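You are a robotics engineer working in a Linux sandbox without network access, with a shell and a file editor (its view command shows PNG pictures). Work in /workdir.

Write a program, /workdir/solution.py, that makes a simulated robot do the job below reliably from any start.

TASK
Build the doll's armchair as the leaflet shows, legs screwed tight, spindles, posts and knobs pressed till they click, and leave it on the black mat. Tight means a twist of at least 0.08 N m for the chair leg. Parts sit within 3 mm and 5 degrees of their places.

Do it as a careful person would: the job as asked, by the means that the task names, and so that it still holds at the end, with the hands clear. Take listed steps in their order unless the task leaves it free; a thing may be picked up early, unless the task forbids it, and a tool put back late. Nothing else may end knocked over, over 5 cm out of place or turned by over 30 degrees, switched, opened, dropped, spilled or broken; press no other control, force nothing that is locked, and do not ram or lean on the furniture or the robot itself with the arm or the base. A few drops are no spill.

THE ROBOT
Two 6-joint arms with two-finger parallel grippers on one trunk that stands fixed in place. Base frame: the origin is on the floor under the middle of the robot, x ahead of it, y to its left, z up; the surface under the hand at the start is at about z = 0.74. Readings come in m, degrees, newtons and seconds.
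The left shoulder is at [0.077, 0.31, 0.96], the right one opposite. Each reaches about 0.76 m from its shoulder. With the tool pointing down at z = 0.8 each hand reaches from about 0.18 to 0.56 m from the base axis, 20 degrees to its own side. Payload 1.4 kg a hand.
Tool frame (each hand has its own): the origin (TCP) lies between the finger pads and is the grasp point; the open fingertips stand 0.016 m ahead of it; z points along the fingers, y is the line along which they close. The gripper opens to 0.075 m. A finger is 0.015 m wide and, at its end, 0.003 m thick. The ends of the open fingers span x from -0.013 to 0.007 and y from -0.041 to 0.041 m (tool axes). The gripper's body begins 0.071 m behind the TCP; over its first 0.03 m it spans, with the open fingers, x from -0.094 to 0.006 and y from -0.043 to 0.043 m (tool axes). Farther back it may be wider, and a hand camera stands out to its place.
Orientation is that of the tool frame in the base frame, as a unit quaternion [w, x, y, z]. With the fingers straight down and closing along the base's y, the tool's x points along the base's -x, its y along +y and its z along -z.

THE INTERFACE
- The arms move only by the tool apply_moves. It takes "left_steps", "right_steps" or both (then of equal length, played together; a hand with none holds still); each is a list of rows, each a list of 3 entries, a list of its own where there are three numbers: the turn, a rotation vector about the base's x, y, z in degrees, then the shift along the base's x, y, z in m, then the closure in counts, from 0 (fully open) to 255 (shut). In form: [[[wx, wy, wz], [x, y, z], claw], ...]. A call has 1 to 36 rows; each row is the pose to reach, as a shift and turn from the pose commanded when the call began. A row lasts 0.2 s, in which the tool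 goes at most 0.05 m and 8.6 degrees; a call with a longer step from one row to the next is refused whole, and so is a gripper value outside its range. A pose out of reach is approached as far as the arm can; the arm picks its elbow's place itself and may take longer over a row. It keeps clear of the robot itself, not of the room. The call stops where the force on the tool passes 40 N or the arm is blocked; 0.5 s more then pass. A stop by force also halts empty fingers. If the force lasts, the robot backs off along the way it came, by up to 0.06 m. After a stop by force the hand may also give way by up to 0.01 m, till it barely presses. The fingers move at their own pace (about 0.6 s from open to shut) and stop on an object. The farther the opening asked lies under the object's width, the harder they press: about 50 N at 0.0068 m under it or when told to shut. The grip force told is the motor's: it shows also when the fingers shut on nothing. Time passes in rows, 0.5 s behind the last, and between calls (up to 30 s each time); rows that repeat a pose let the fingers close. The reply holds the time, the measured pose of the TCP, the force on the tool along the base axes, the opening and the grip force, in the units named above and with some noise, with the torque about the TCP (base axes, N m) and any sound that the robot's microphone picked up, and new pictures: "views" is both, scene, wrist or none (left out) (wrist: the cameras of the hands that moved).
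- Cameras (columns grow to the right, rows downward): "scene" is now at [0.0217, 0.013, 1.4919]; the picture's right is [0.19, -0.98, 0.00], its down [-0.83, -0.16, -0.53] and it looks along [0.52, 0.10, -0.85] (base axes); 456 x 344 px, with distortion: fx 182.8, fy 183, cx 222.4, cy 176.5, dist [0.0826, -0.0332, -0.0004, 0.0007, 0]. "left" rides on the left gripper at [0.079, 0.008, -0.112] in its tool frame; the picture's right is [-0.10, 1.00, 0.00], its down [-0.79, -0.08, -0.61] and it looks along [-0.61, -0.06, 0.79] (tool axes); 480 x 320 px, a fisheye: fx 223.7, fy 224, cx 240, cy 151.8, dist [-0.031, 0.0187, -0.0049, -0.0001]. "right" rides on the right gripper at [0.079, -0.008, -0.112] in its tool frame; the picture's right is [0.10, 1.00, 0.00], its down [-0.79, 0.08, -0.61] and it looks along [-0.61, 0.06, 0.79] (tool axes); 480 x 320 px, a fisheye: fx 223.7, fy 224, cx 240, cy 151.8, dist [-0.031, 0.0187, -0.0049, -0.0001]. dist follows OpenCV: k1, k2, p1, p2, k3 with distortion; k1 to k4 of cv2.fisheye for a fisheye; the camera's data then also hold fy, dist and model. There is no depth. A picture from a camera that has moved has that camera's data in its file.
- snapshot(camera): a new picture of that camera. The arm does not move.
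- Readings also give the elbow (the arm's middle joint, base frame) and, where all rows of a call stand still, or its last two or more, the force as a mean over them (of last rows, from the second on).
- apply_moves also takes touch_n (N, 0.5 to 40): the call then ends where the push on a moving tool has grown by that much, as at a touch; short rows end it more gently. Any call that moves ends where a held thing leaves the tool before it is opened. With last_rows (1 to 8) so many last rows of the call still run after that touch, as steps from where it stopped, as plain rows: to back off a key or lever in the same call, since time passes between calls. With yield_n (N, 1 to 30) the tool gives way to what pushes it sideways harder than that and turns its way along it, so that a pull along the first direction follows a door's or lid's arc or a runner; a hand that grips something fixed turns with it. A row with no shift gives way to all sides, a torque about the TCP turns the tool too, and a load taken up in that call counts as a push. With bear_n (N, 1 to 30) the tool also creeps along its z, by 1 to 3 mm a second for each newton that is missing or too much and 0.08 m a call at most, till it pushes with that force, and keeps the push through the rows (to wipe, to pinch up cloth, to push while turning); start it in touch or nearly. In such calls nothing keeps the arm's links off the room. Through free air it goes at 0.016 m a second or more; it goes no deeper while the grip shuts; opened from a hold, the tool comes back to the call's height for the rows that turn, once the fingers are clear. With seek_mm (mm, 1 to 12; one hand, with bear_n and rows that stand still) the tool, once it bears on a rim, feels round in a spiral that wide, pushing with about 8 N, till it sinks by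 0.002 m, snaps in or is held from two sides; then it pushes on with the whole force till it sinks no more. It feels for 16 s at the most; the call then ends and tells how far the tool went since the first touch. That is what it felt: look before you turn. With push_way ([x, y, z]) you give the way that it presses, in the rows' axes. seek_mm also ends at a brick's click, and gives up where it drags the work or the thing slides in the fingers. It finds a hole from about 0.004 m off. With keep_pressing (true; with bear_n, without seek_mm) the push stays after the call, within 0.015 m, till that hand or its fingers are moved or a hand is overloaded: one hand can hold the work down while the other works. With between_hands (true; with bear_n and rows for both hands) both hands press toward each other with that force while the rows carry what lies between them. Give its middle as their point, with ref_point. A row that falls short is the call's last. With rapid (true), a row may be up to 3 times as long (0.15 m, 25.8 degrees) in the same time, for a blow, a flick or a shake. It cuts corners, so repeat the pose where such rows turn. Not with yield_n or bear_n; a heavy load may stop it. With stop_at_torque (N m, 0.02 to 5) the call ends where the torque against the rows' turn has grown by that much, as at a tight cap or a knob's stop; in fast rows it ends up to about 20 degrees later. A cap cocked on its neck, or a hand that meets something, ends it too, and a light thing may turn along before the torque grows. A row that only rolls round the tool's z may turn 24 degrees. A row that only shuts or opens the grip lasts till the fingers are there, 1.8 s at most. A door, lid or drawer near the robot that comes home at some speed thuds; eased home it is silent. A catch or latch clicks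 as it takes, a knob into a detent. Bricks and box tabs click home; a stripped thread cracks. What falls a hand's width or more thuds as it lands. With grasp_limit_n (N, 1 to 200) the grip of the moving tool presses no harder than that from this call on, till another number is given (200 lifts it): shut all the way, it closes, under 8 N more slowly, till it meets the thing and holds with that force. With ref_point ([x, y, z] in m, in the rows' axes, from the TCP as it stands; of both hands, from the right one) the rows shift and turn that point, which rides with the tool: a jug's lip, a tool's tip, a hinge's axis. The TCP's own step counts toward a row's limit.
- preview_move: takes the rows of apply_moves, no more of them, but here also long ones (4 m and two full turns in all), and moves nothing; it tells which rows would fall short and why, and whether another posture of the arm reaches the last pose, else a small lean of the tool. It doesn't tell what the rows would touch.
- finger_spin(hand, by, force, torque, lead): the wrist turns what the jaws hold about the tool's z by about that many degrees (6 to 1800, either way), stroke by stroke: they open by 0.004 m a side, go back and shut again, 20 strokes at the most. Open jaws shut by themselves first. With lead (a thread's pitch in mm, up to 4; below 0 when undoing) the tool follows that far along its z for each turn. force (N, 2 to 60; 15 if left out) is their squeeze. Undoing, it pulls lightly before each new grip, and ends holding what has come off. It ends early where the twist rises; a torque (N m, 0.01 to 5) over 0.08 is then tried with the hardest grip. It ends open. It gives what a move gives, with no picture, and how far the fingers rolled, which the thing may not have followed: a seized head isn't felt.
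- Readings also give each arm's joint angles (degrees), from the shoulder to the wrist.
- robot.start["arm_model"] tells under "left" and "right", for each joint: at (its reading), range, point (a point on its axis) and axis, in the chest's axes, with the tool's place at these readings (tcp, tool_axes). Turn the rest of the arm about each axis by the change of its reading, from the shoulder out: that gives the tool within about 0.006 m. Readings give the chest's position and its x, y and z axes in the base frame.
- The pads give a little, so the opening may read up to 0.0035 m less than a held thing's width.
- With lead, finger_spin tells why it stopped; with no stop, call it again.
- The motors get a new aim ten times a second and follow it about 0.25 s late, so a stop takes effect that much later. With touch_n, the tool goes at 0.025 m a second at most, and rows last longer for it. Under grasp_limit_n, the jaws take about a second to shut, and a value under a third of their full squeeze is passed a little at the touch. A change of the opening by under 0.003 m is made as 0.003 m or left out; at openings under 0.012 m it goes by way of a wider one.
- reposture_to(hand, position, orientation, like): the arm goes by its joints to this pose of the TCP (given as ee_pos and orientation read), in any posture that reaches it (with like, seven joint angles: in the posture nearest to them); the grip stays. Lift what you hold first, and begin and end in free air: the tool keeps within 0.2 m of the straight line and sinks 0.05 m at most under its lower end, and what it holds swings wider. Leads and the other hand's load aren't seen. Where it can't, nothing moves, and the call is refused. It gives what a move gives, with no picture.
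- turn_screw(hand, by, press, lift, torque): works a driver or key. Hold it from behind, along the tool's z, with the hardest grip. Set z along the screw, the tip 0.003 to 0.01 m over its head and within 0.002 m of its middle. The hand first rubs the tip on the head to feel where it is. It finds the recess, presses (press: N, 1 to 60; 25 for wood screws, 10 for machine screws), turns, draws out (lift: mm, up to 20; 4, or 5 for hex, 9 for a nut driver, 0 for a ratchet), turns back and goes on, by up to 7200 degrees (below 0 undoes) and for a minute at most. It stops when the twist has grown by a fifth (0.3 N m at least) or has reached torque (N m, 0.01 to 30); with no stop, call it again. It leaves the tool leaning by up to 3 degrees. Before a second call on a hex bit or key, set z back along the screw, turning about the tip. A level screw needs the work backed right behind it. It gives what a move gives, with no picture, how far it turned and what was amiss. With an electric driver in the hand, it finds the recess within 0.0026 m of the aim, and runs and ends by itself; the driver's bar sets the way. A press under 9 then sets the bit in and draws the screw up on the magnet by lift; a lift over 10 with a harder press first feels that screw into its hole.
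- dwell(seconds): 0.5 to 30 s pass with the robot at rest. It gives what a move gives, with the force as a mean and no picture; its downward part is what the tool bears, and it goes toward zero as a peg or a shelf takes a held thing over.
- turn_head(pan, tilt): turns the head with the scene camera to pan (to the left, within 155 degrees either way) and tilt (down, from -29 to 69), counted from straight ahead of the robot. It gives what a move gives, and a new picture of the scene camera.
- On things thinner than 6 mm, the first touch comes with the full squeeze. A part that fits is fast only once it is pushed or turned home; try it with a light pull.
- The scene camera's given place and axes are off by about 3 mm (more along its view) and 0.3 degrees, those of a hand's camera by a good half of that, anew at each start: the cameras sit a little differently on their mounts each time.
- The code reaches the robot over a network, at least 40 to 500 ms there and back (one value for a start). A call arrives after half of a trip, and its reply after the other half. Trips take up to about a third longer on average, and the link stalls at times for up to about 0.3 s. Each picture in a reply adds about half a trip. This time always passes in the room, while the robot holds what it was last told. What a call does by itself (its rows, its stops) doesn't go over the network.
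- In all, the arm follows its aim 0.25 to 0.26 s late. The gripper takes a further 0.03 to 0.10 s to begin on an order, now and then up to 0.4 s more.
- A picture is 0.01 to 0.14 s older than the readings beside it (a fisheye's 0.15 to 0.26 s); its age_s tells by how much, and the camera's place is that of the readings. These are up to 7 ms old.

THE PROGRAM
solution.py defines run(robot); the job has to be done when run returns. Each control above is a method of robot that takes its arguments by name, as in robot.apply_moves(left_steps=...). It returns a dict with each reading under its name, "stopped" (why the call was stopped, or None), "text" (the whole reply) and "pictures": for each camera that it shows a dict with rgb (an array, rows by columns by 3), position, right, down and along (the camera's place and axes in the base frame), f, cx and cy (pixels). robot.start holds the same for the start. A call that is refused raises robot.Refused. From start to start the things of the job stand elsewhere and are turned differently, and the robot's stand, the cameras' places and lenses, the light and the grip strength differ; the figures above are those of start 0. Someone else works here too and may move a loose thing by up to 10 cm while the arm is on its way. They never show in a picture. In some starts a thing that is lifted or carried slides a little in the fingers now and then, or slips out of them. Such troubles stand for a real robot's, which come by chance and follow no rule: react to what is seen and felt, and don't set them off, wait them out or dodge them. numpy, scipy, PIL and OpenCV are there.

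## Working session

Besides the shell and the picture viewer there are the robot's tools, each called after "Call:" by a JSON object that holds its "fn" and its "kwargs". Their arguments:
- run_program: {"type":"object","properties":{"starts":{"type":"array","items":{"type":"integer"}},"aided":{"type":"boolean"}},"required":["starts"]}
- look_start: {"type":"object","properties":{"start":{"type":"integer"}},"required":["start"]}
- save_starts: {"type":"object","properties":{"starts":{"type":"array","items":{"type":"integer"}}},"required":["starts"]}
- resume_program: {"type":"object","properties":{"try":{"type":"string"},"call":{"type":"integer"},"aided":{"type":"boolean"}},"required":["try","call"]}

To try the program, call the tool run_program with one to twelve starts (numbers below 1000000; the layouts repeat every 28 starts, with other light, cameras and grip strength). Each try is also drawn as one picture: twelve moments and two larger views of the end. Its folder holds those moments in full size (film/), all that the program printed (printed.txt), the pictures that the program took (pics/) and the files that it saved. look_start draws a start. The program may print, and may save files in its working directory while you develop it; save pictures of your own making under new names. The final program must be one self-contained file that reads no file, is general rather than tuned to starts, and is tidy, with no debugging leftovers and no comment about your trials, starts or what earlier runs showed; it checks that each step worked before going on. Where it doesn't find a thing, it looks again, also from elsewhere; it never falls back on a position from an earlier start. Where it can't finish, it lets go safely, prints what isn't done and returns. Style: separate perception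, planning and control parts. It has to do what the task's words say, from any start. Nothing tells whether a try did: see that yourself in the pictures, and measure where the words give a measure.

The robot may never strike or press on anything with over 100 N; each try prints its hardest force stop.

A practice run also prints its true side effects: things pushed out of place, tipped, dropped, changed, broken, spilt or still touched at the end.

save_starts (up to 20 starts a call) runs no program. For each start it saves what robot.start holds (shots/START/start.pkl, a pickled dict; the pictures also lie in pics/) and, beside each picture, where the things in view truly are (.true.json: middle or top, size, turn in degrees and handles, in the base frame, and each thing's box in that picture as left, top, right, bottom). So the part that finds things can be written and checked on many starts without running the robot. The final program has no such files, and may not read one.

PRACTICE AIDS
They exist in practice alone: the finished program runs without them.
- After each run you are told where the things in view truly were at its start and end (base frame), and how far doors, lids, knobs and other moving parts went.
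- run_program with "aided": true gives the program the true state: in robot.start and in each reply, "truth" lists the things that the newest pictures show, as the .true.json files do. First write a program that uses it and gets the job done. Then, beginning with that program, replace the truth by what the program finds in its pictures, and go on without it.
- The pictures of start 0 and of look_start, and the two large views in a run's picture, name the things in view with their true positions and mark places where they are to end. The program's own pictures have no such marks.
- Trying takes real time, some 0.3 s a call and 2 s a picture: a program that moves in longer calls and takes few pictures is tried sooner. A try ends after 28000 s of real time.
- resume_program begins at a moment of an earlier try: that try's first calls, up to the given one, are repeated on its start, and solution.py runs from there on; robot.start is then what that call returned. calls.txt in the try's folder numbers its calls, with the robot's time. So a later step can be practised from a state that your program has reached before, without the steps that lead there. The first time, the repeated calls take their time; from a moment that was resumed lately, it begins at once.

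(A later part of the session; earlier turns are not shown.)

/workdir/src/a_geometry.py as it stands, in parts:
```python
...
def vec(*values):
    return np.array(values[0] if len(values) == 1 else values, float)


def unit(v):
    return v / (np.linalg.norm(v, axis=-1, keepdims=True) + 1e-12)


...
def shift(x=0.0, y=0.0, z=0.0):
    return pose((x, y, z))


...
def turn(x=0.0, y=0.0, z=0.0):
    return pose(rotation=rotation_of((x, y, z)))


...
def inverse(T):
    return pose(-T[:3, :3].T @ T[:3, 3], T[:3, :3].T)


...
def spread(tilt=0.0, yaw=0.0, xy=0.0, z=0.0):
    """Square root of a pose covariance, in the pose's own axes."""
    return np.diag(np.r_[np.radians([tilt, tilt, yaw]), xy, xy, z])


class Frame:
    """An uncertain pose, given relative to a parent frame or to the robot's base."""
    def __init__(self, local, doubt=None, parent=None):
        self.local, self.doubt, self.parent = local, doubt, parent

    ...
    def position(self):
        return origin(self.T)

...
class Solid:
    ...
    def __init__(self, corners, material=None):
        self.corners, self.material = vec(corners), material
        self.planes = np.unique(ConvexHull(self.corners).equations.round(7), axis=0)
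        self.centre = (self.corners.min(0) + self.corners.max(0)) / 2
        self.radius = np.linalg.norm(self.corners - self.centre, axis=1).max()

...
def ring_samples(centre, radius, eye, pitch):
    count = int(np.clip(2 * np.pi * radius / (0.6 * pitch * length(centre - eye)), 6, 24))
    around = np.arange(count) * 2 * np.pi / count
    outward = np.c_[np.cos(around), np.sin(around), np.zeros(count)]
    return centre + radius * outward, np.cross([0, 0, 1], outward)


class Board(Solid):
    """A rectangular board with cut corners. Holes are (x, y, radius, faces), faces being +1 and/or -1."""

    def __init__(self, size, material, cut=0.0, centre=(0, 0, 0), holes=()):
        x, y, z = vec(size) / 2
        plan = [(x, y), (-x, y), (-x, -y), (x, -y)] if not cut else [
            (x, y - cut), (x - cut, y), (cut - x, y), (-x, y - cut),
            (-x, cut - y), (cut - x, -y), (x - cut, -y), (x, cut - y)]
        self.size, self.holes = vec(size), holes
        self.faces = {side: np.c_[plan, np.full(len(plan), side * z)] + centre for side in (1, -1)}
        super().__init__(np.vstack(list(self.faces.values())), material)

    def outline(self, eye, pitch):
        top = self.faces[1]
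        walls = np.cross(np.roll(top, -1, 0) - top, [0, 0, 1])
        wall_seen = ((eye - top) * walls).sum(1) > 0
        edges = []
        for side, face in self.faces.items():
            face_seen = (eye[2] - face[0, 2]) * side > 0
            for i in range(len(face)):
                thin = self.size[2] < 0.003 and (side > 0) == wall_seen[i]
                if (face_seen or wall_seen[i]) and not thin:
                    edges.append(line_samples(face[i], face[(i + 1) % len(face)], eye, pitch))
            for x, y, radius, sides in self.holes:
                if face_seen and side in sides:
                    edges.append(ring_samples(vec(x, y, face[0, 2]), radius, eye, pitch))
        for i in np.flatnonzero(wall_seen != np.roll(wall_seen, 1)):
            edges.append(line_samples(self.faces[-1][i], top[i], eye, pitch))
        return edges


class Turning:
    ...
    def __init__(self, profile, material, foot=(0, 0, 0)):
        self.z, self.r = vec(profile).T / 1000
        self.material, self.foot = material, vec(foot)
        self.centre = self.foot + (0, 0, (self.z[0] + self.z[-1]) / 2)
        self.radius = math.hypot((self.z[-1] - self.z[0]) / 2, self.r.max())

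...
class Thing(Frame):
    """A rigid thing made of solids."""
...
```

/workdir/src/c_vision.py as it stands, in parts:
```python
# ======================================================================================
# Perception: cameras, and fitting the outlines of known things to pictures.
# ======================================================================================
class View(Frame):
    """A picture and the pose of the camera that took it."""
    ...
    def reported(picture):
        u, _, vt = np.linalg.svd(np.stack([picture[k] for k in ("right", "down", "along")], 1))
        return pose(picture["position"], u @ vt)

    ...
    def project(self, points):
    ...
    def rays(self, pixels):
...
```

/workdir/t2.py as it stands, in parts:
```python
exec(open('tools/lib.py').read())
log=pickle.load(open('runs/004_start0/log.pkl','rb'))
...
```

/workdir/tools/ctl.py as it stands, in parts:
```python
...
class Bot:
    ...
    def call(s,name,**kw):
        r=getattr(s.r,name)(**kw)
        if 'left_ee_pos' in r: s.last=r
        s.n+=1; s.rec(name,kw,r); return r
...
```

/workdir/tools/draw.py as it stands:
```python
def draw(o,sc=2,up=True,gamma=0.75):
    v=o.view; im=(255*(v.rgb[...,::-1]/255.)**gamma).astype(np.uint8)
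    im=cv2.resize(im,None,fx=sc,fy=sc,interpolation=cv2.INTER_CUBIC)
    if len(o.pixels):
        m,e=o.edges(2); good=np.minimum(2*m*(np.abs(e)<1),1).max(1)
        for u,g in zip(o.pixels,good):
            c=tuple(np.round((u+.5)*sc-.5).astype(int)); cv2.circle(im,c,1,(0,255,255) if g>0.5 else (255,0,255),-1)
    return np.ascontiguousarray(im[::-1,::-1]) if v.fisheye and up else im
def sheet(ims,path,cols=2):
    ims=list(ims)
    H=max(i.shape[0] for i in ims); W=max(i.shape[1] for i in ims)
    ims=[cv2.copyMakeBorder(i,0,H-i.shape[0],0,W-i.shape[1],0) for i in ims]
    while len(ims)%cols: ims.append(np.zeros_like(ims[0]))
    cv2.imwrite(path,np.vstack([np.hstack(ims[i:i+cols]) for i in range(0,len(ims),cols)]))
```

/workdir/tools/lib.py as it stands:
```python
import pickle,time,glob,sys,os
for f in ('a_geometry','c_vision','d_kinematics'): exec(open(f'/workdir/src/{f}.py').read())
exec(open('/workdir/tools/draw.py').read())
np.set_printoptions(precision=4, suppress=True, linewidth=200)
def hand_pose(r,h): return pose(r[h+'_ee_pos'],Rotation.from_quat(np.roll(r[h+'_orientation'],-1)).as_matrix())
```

View /workdir/view/a.png

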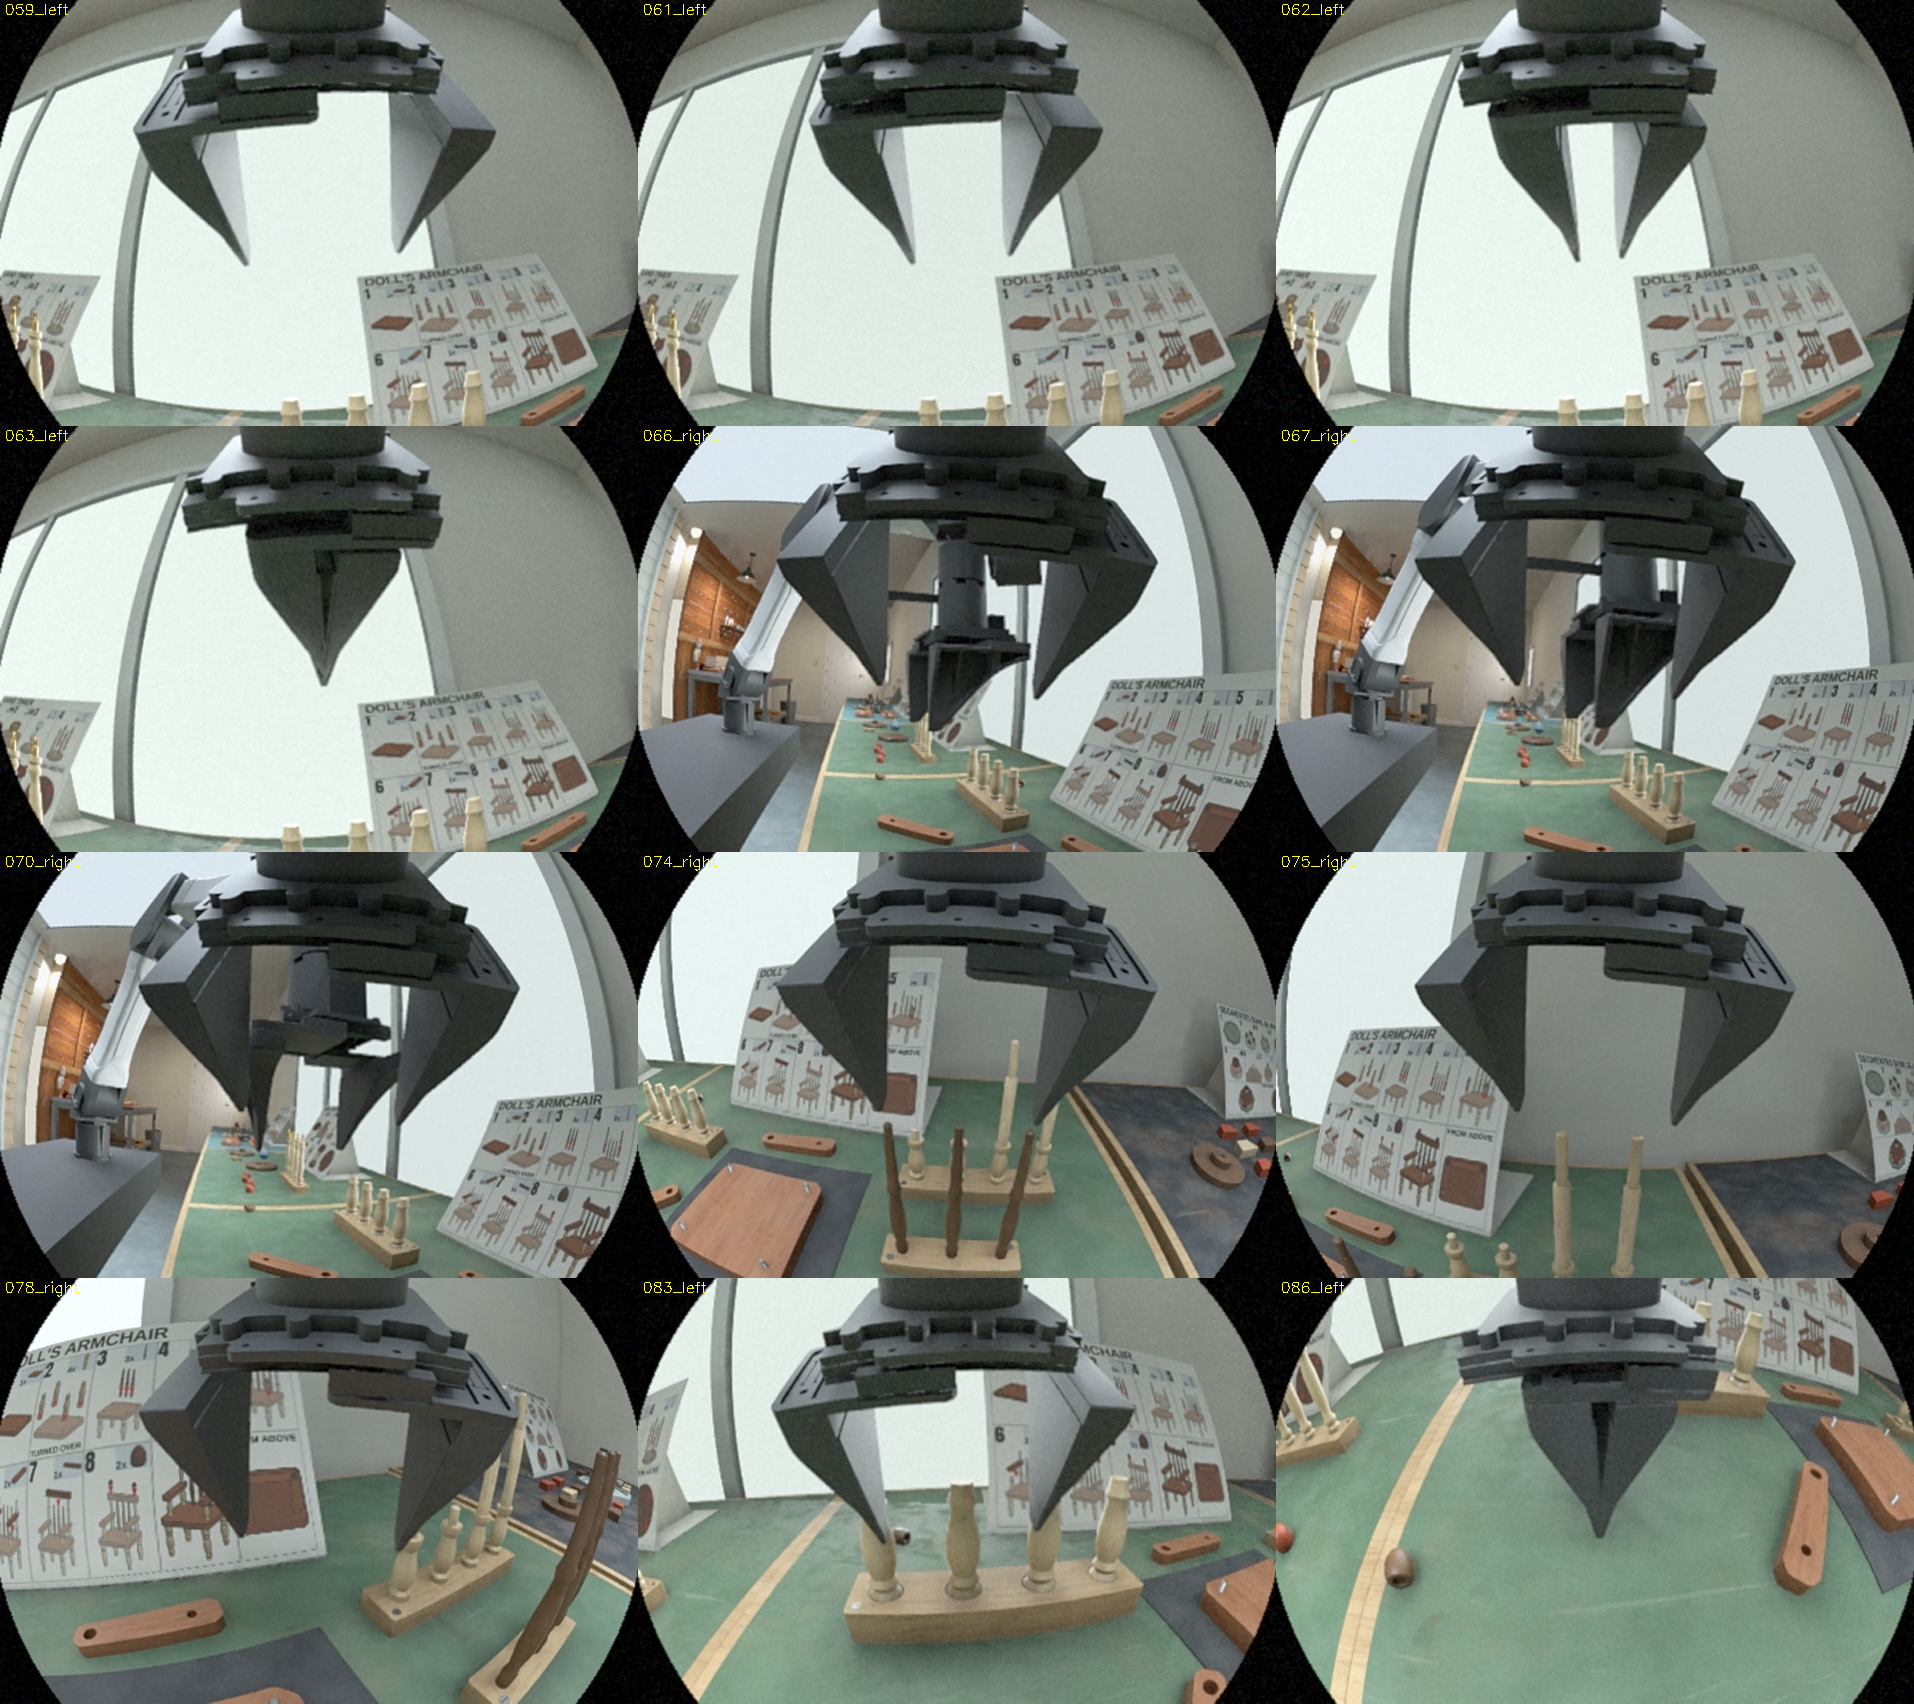

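```bash
cd /workdir; cat >> src/a_geometry.py <<'E'
E
python3 - <<'E'
import re
s=open('/workdir/src/a_geometry.py').read()
s=s.replace('''    def __init__(self, size, material, cut=0.0, centre=(0, 0, 0), holes=()):
        x, y, z = vec(size) / 2
        plan = [(x, y), (-x, y), (-x, -y), (x, -y)] if not cut else [
            (x, y - cut), (x - cut, y), (cut - x, y), (-x, y - cut),
            (-x, cut - y), (cut - x, -y), (x - cut, -y), (x, cut - y)]
        self.size, self.holes = vec(size), holes
        self.faces = {side: np.c_[plan, np.full(len(plan), side * z)] + centre for side in (1, -1)}
''','''    def __init__(self, plan, bottom, top, material, holes=()):
        plan = vec(plan) / 1000
        plan = plan[ConvexHull(plan).vertices]
        self.thickness, self.holes = (top - bottom) / 1000, holes
        self.faces = {side: np.c_[plan, np.full(len(plan), z / 1000)] for side, z in ((1, top), (-1, bottom))}
''').replace('self.size[2] < 0.003','self.thickness < 0.003').replace('ring_samples(vec(x, y, face[0, 2]), radius, eye, pitch)','ring_samples(vec(x / 1000, y / 1000, face[0, 2]), radius / 1000, eye, pitch)')
s=s.replace('"""A rectangular board with cut corners. Holes are (x, y, radius, faces), faces being +1 and/or -1."""','"""A flat convex board, in millimetres. Holes are (x, y, radius, faces), faces being +1 and/or -1."""')
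s=s.replace("self.material, self.foot = material, vec(foot)","self.material, self.foot = material, vec(foot) / 1000")
s=s.replace('''class Board(Solid):''','''def mirrored(points):
    """Points together with their images across the plane y = 0."""
    return [(p[0], side * p[1], *p[2:]) for p in points for side in (1, -1)]


def oblong(x, y):
    return mirrored([(x / 2, y / 2), (-x / 2, y / 2)])


class Board(Solid):''')
open('/workdir/src/a_geometry.py','w').write(s)
E
cat >> tools/lib.py <<'E'
def rectify(v,o,ex,ey,xr,yr,res=0.00025,grid=0.01,label=''):
    xs=np.arange(xr[0],xr[1],res); ys=np.arange(yr[1],yr[0],-res)
    P=vec(o)+xs[None,:,None]*vec(ex)+ys[:,None,None]*vec(ey)
    im=cv2.remap(v.rgb,v.project(P).astype(np.float32),None,cv2.INTER_CUBIC)
    im=np.ascontiguousarray((255*(np.clip(im[...,::-1],0,255)/255.)**0.7).astype(np.uint8)); ov=im.copy()
    for x in np.arange(math.ceil(xr[0]/grid),xr[1]/grid)*grid:
        u=int(round((x-xr[0])/res)); cv2.line(ov,(u,0),(u,len(ys)),(255,255,255)); cv2.putText(im,'%.0f'%(x*1e3),(u-8,10),0,0.33,(0,255,255))
    for y in np.arange(math.ceil(yr[0]/grid),yr[1]/grid)*grid:
        u=int(round((yr[1]-y)/res)); cv2.line(ov,(0,u),(len(xs),u),(255,255,255)); cv2.putText(im,'%.0f'%(y*1e3),(0,u+3),0,0.33,(0,255,255))
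    cv2.putText(im,label,(30,25),0,0.45,(0,0,255))
    return cv2.addWeighted(im,0.8,ov,0.2,0)
def side(v,foot,zr,w=0.02,res=0.00025,label=''):
    d=vec(foot)-v.position; ex=unit(vec(d[1],-d[0],0)); return rectify(v,foot,ex,(0,0,1),(-w,w),zr,res,0.01,label)
E
cat > t1.py <<'E'
exec(open('tools/lib.py').read())
PIXEL_ORIGIN=-0.5; EDGE_NOISE=1.0
TINTS=dict(bench=(-0.3,0.2),mat=(-0.05,-0.1),maple=(0.12,0.35),rack=(0.2,0.45),cherry=(0.45,0.3),walnut=(0.35,0.3),robot=(-0.03,-0.05))
mat=Thing('mat',[Board(oblong(250,250),0,2,'mat')],shift(.43,-.012,.74))
bench=Thing('bench',[Board(oblong(620,880),-20,0,'bench')],shift(.53,-.012,.74))
seat=Thing('seat',[Board(mirrored([(-75,72),(-63,84),(63,80),(75,68)]),0,18,'cherry')],shift(.429,-.0125,.742))
out={}
for run in ('004','005'):
  log=pickle.load(open(f'runs/{run}_start0/log.pkl','rb'))
  for i,(name,kw,r,cmd) in enumerate(log):
    for h in ('left','right'):
        if h not in r.get('pictures',{}): continue
        H=hand_pose(r if 'left_ee_pos' in r else log[i-1][2],h); pic=r['pictures'][h]
        hand=Frame(H@(turn(1.5,-2.7,-2) if h=='left' else turn(.45,-.8,2.8)),spread(1,1,.003,.003))
        v=View(pic,inverse(H)@View.reported(pic),parent=hand)
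        o=fit([hand],[(v,[mat,seat],[mat,seat,bench])],4)[0]
        out[run,i,h[0]]=v
print(out.keys())
top=lambda k,z,xr,yr,res=0.0004: rectify(out[k],(.43,-.012,z),(0,-1,0),(1,0,0),yr,xr,res,0.01,str(k))
sheet([top(('004',7,'l'),.766,(.07,.15),(-.38,-.12)),top(('004',19,'r'),.762,(-.04,.15),(.14,.38)),top(('004',8,'l'),.76,(-.09,.09),(-.1,.1),0.0003),top(('004',18,'r'),.762,(-.04,.15),(.14,.38))],'view/a.png')
sheet([side(out['005',67,'l'],(.54,.271,.746),(-.01,.11),res=.0002),side(out['004',11,'l'],(.54,.271,.746),(-.01,.11),res=.0002),side(out['004',18,'r'],(.43,-.247,.748),(-.01,.17),res=.0002),side(out['005',60,'r'],(.54,-.296,.748),(-.01,.195),res=.0002),side(out['005',61,'r'],(.54,-.296,.748),(-.01,.195),res=.0002),side(out['004',17,'r'],(.54,-.2,.748),(-.01,.1),res=.0002),side(out['004',20,'r'],(.54,-.2,.748),(-.01,.1),res=.0002),side(out['005',63,'r'],(.54,-.248,.748),(-.01,.1),res=.0002)],'view/b.png',8)
E
python3 t1.py
```

```text
dict_keys([('004', 0, 'l'), ('004', 0, 'r'), ('004', 1, 'l'), ('004', 2, 'l'), ('004', 3, 'l'), ('004', 4, 'l'), ('004', 5, 'l'), ('004', 6, 'l'), ('004', 7, 'l'), ('004', 8, 'l'), ('004', 9, 'l'), ('004', 10, 'l'), ('004', 11, 'l'), ('004', 12, 'l'), ('004', 13, 'l'), ('004', 14, 'l'), ('004', 15, 'r'), ('004', 16, 'r'), ('004', 17, 'r'), ('004', 18, 'r'), ('004', 19, 'r'), ('004', 20, 'r'), ('004', 21, 'r'), ('004', 22, 'r'), ('004', 23, 'r'), ('004', 24, 'r'), ('005', 0, 'l'), ('005', 0, 'r'), ('005', 49, 'l'), ('005', 50, 'l'), ('005', 51, 'l'), ('005', 52, 'l'), ('005', 54, 'r'), ('005', 55, 'r'), ('005', 57, 'r'), ('005', 60, 'r'), ('005', 61, 'r'), ('005', 63, 'r'), ('005', 67, 'l'), ('005', 69, 'l'), ('005', 82, 'l'), ('005', 83, 'l')])
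```

View /workdir/view/a.png

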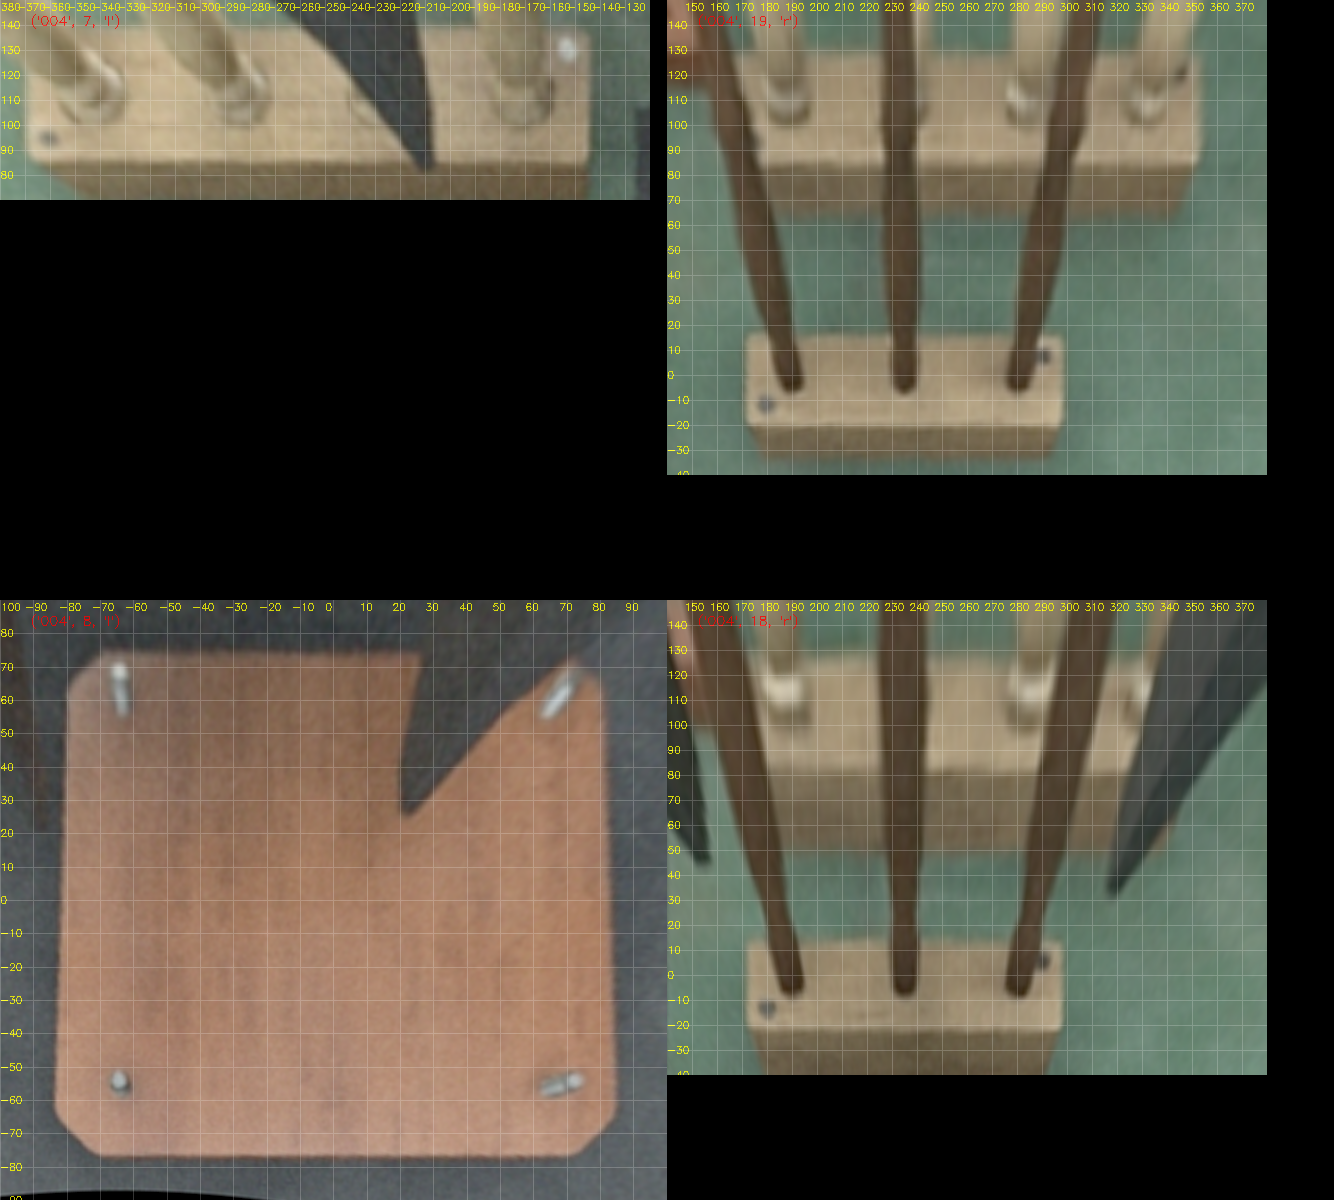

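View /workdir/view/b.png

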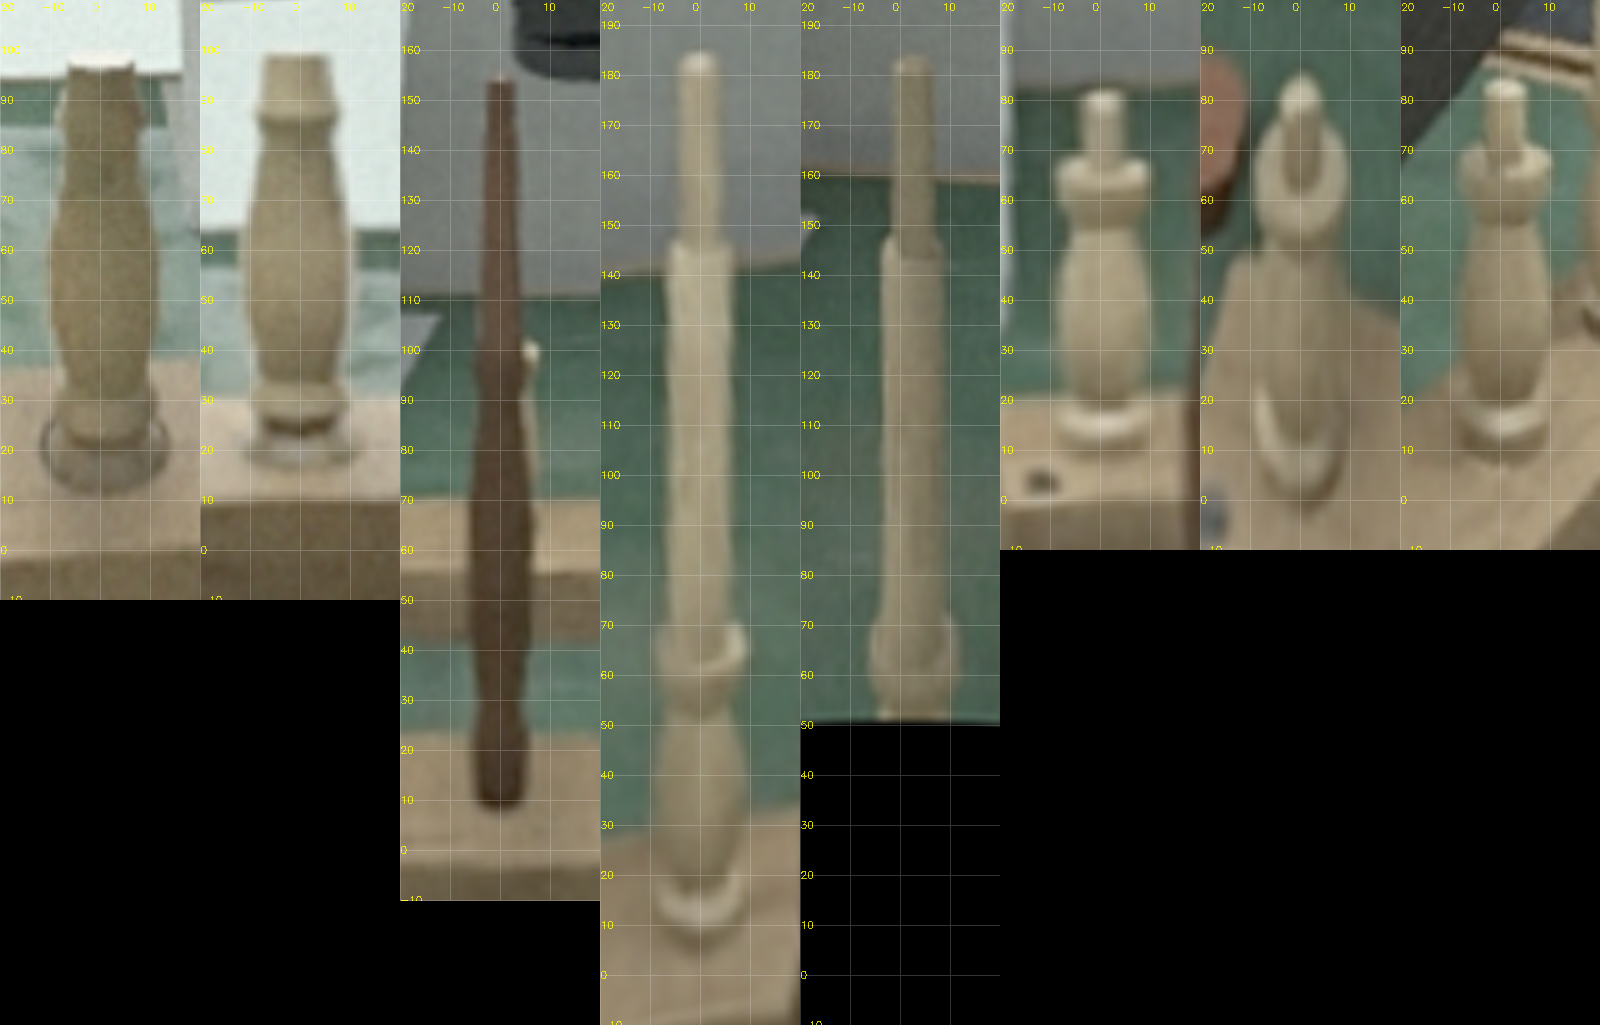

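```bash
cd /workdir; P=runs/005_start0/pics; G=0.55 python3 tools/crop.py view/a.png 3 2 $P/059_left.png:90,0,390,210 $P/062_left.png:90,0,390,210 $P/075_right.png:90,0,400,215 $P/063_left.png:90,0,390,210; G=0.55 python3 tools/crop.py view/b.png 5 2 $P/066_right.png:170,60,320,240 $P/067_right.png:170,60,320,240
```

```text
(no output)
```

View /workdir/view/a.png

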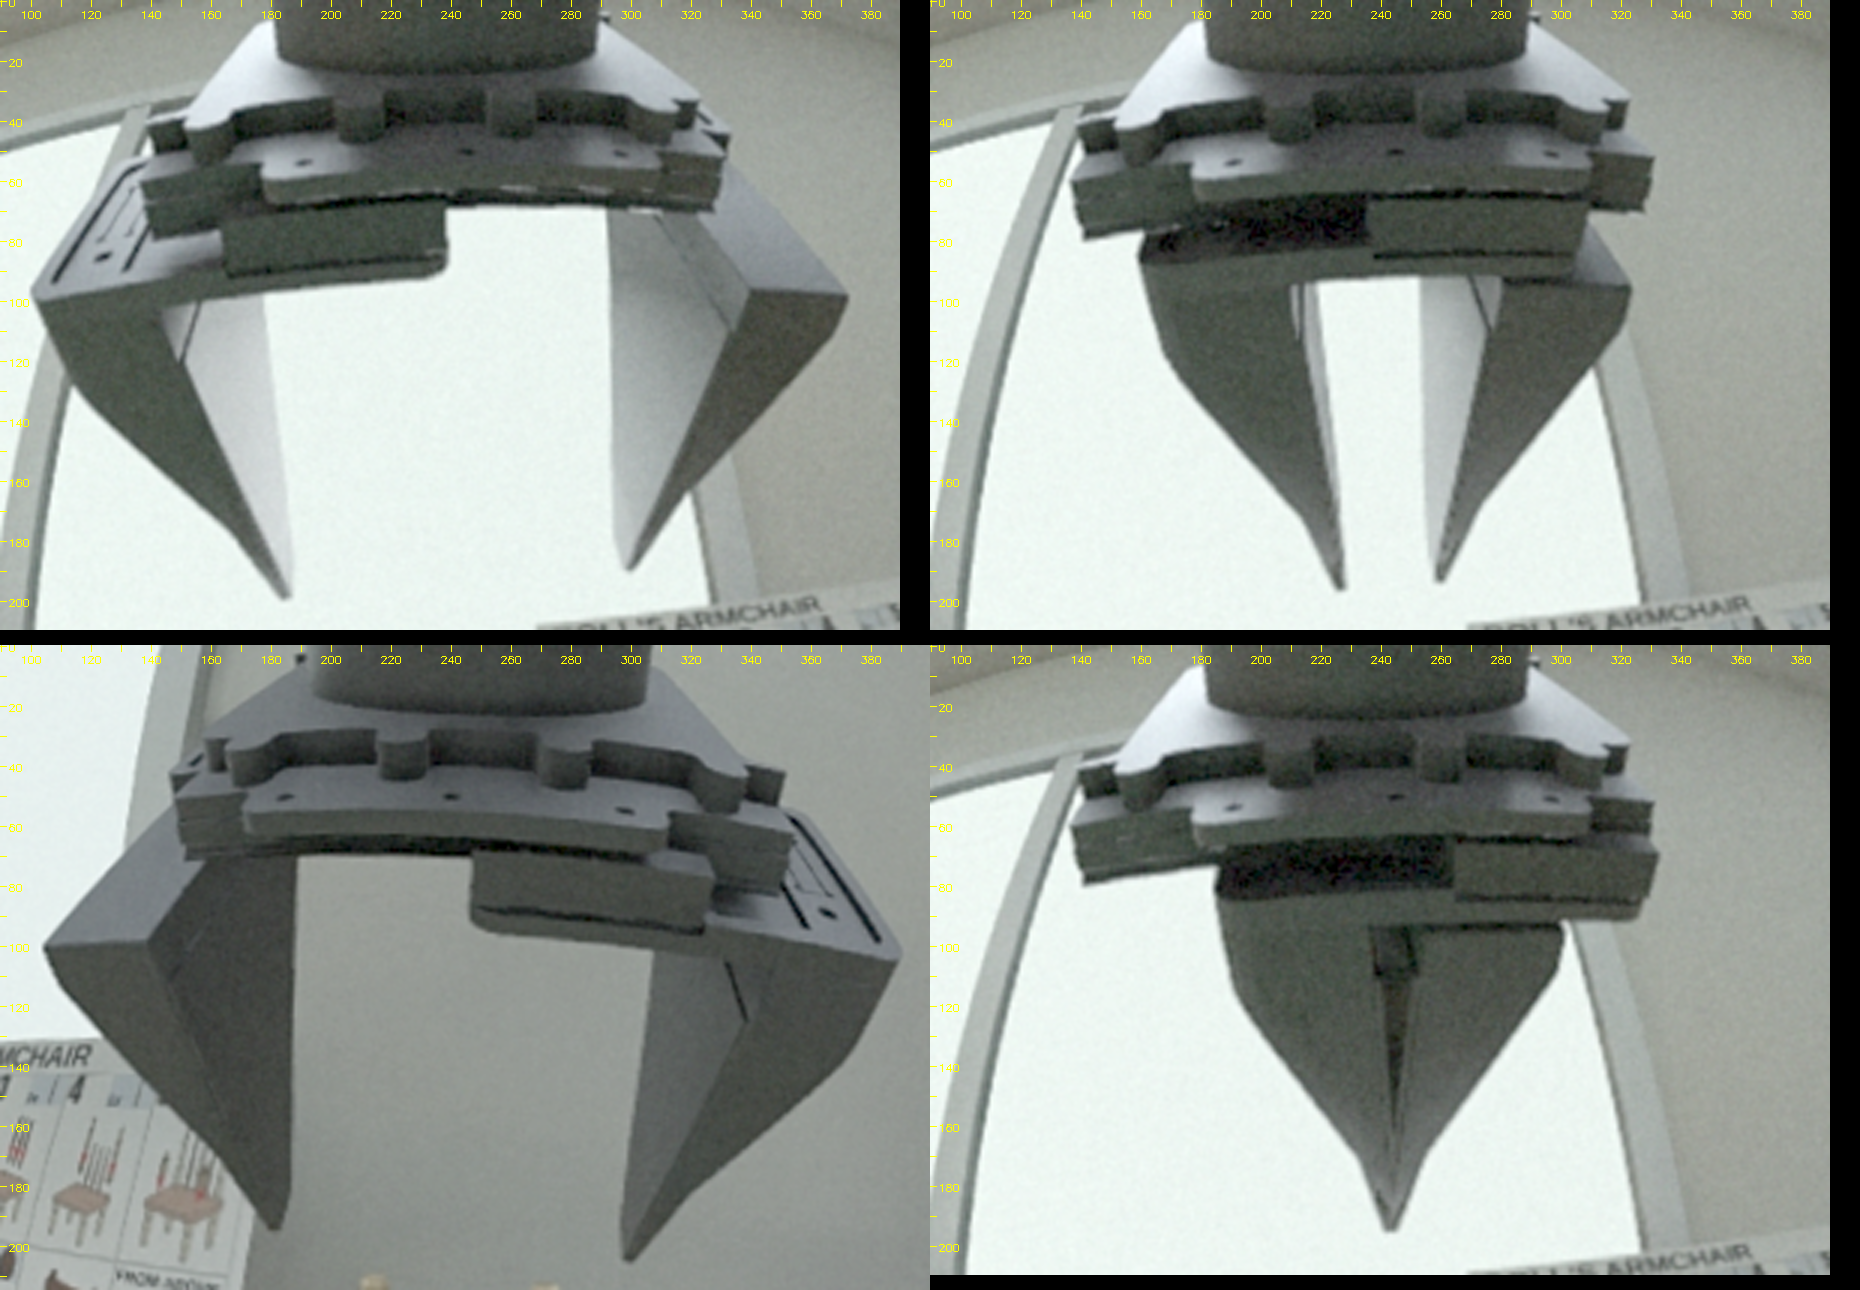

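View /workdir/view/b.png

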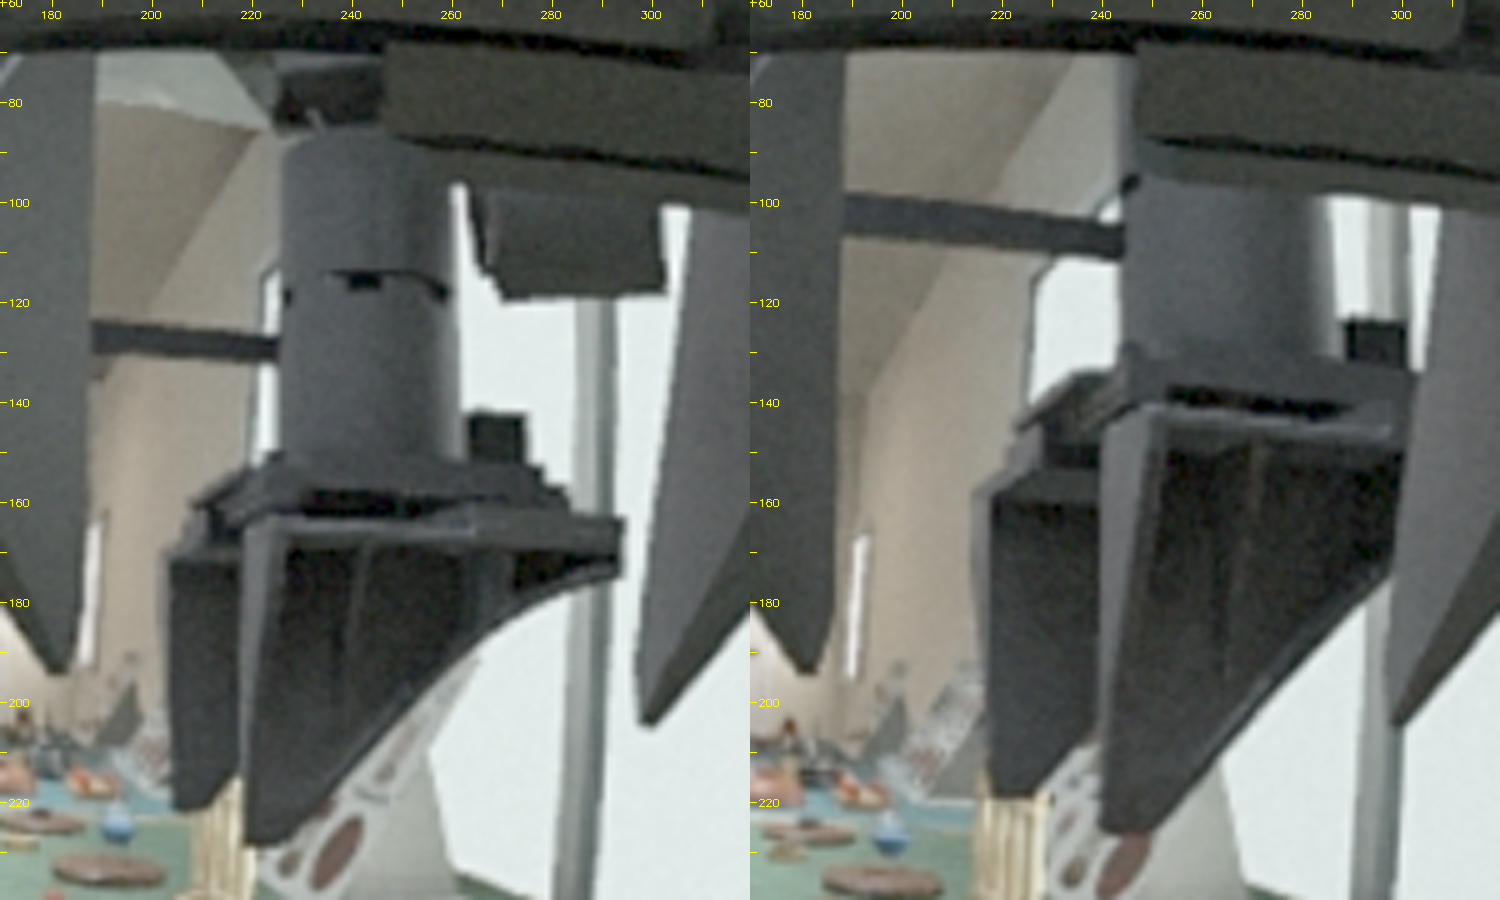

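```bash
cd /workdir; cat > t3.py <<'E'
exec(open('tools/lib.py').read())
PIXEL_ORIGIN=-0.5
log=pickle.load(open('runs/005_start0/log.pkl','rb'))
def tv(i,h):
    r=log[i][2]; H=hand_pose(r,h); pic=r['pictures'][h]; return View(pic,inverse(H)@View.reported(pic))
a,b=tv(49,'left'),tv(51,'left')
print(a.T)
def tri(p,q,s):
    A=np.zeros((3,3));B=np.zeros(3)
    for v,u,w in ((a,p,.075),(b,q,.019)):
        d=v.rays(vec(479-u[0],319-u[1])); o=v.position-vec(0,s*w/2,0); M=np.eye(3)-np.outer(d,d); A+=M;B+=M@o
    return (np.linalg.solve(A,B)*1e3).round(1)
for p,q in [((185,199),(226,196)),((167,176),(213,172)),((117,133),(167,118)),((100,97),(159,86)),((144,104),(209,94)),((150,120),(213,113)),((238,88),(304,89))]: print('L',tri(p,q,1))
for p,q in [((299,190),(260,193)),((320,163),(274,167)),((367,112),(320,108)),((372,98),(323,95)),((340,96),(281,93)),((335,110),(276,109)),((294,178),(257,180))]: print('R',tri(p,q,-1))
# far edge of the pad, on the plane of the inner face
for u,s in [((177,99),1),((186,170),1),((187,190),1),((292,70),-1),((293,130),-1),((294,178),-1)]:
    d=a.rays(vec(479-u[0],319-u[1])); t=(s*.0375-a.position[1])/d[1]; print(u,((a.position+t*d)*1e3).round(1))
for u in [(137,60),(141,79),(328,70),(330,51),(178,66),(309,61),(240,68),(170,5),(296,5)]:
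    d=a.rays(vec(479-u[0],319-u[1]))
    print(u,[((a.position+(x-a.position[0])/d[0]*d)*1e3).round(0) for x in (.006,-.005)])
E
python3 t3.py
```

```text
[[-0.0965 -0.7874 -0.6089  0.0793]
 [ 0.9953 -0.0757 -0.0598  0.0083]
 [ 0.001  -0.6118  0.791  -0.1126]
 [ 0.      0.      0.      1.    ]]
L [ 3.   0.2 15.8]
L [ 1.   6.4 -8.9]
L [  0.1  23.8 -48.4]
L [  2.7  22.8 -69.6]
L [  3.    3.4 -62.8]
L [  4.6   2.5 -54.6]
L [  2.3 -36.1 -64.4]
R [ 1.9 -4.  17.9]
R [  5.8  -8.7 -15.9]
R [  3.2 -27.  -53.4]
R [  3.7 -26.2 -61.9]
R [  4.   -6.7 -62.4]
R [  6.8  -4.7 -56.3]
R [-10.7  -3.9  20.9]
(177, 99) [-43.8  37.5 -31.3]
(186, 170) [-19.6  37.5  13.8]
(187, 190) [-6.7 37.5 20.5]
(292, 70) [-45.5 -37.5 -48.1]
(293, 130) [-24.4 -37.5 -14.3]
(294, 178) [ -3.1 -37.5  10.7]
(137, 60) [array([  6.,  37., -84.]), array([ -5.,  42., -79.])]
(141, 79) [array([  6.,  38., -76.]), array([ -5.,  42., -70.])]
(328, 70) [array([  6., -34., -76.]), array([ -5., -40., -70.])]
(330, 51) [array([  6., -33., -84.]), array([ -5., -39., -80.])]
(178, 66) [array([  6.,  23., -79.]), array([ -5.,  25., -74.])]
(309, 61) [array([  6., -25., -79.]), array([ -5., -30., -74.])]
(240, 68) [array([  6.,   1., -76.]), array([ -5.,  -0., -70.])]
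(170, 5) [array([   6.,   23., -102.]), array([  -5.,   25., -100.])]
(296, 5) [array([   6.,  -17., -100.]), array([ -5., -21., -99.])]
```

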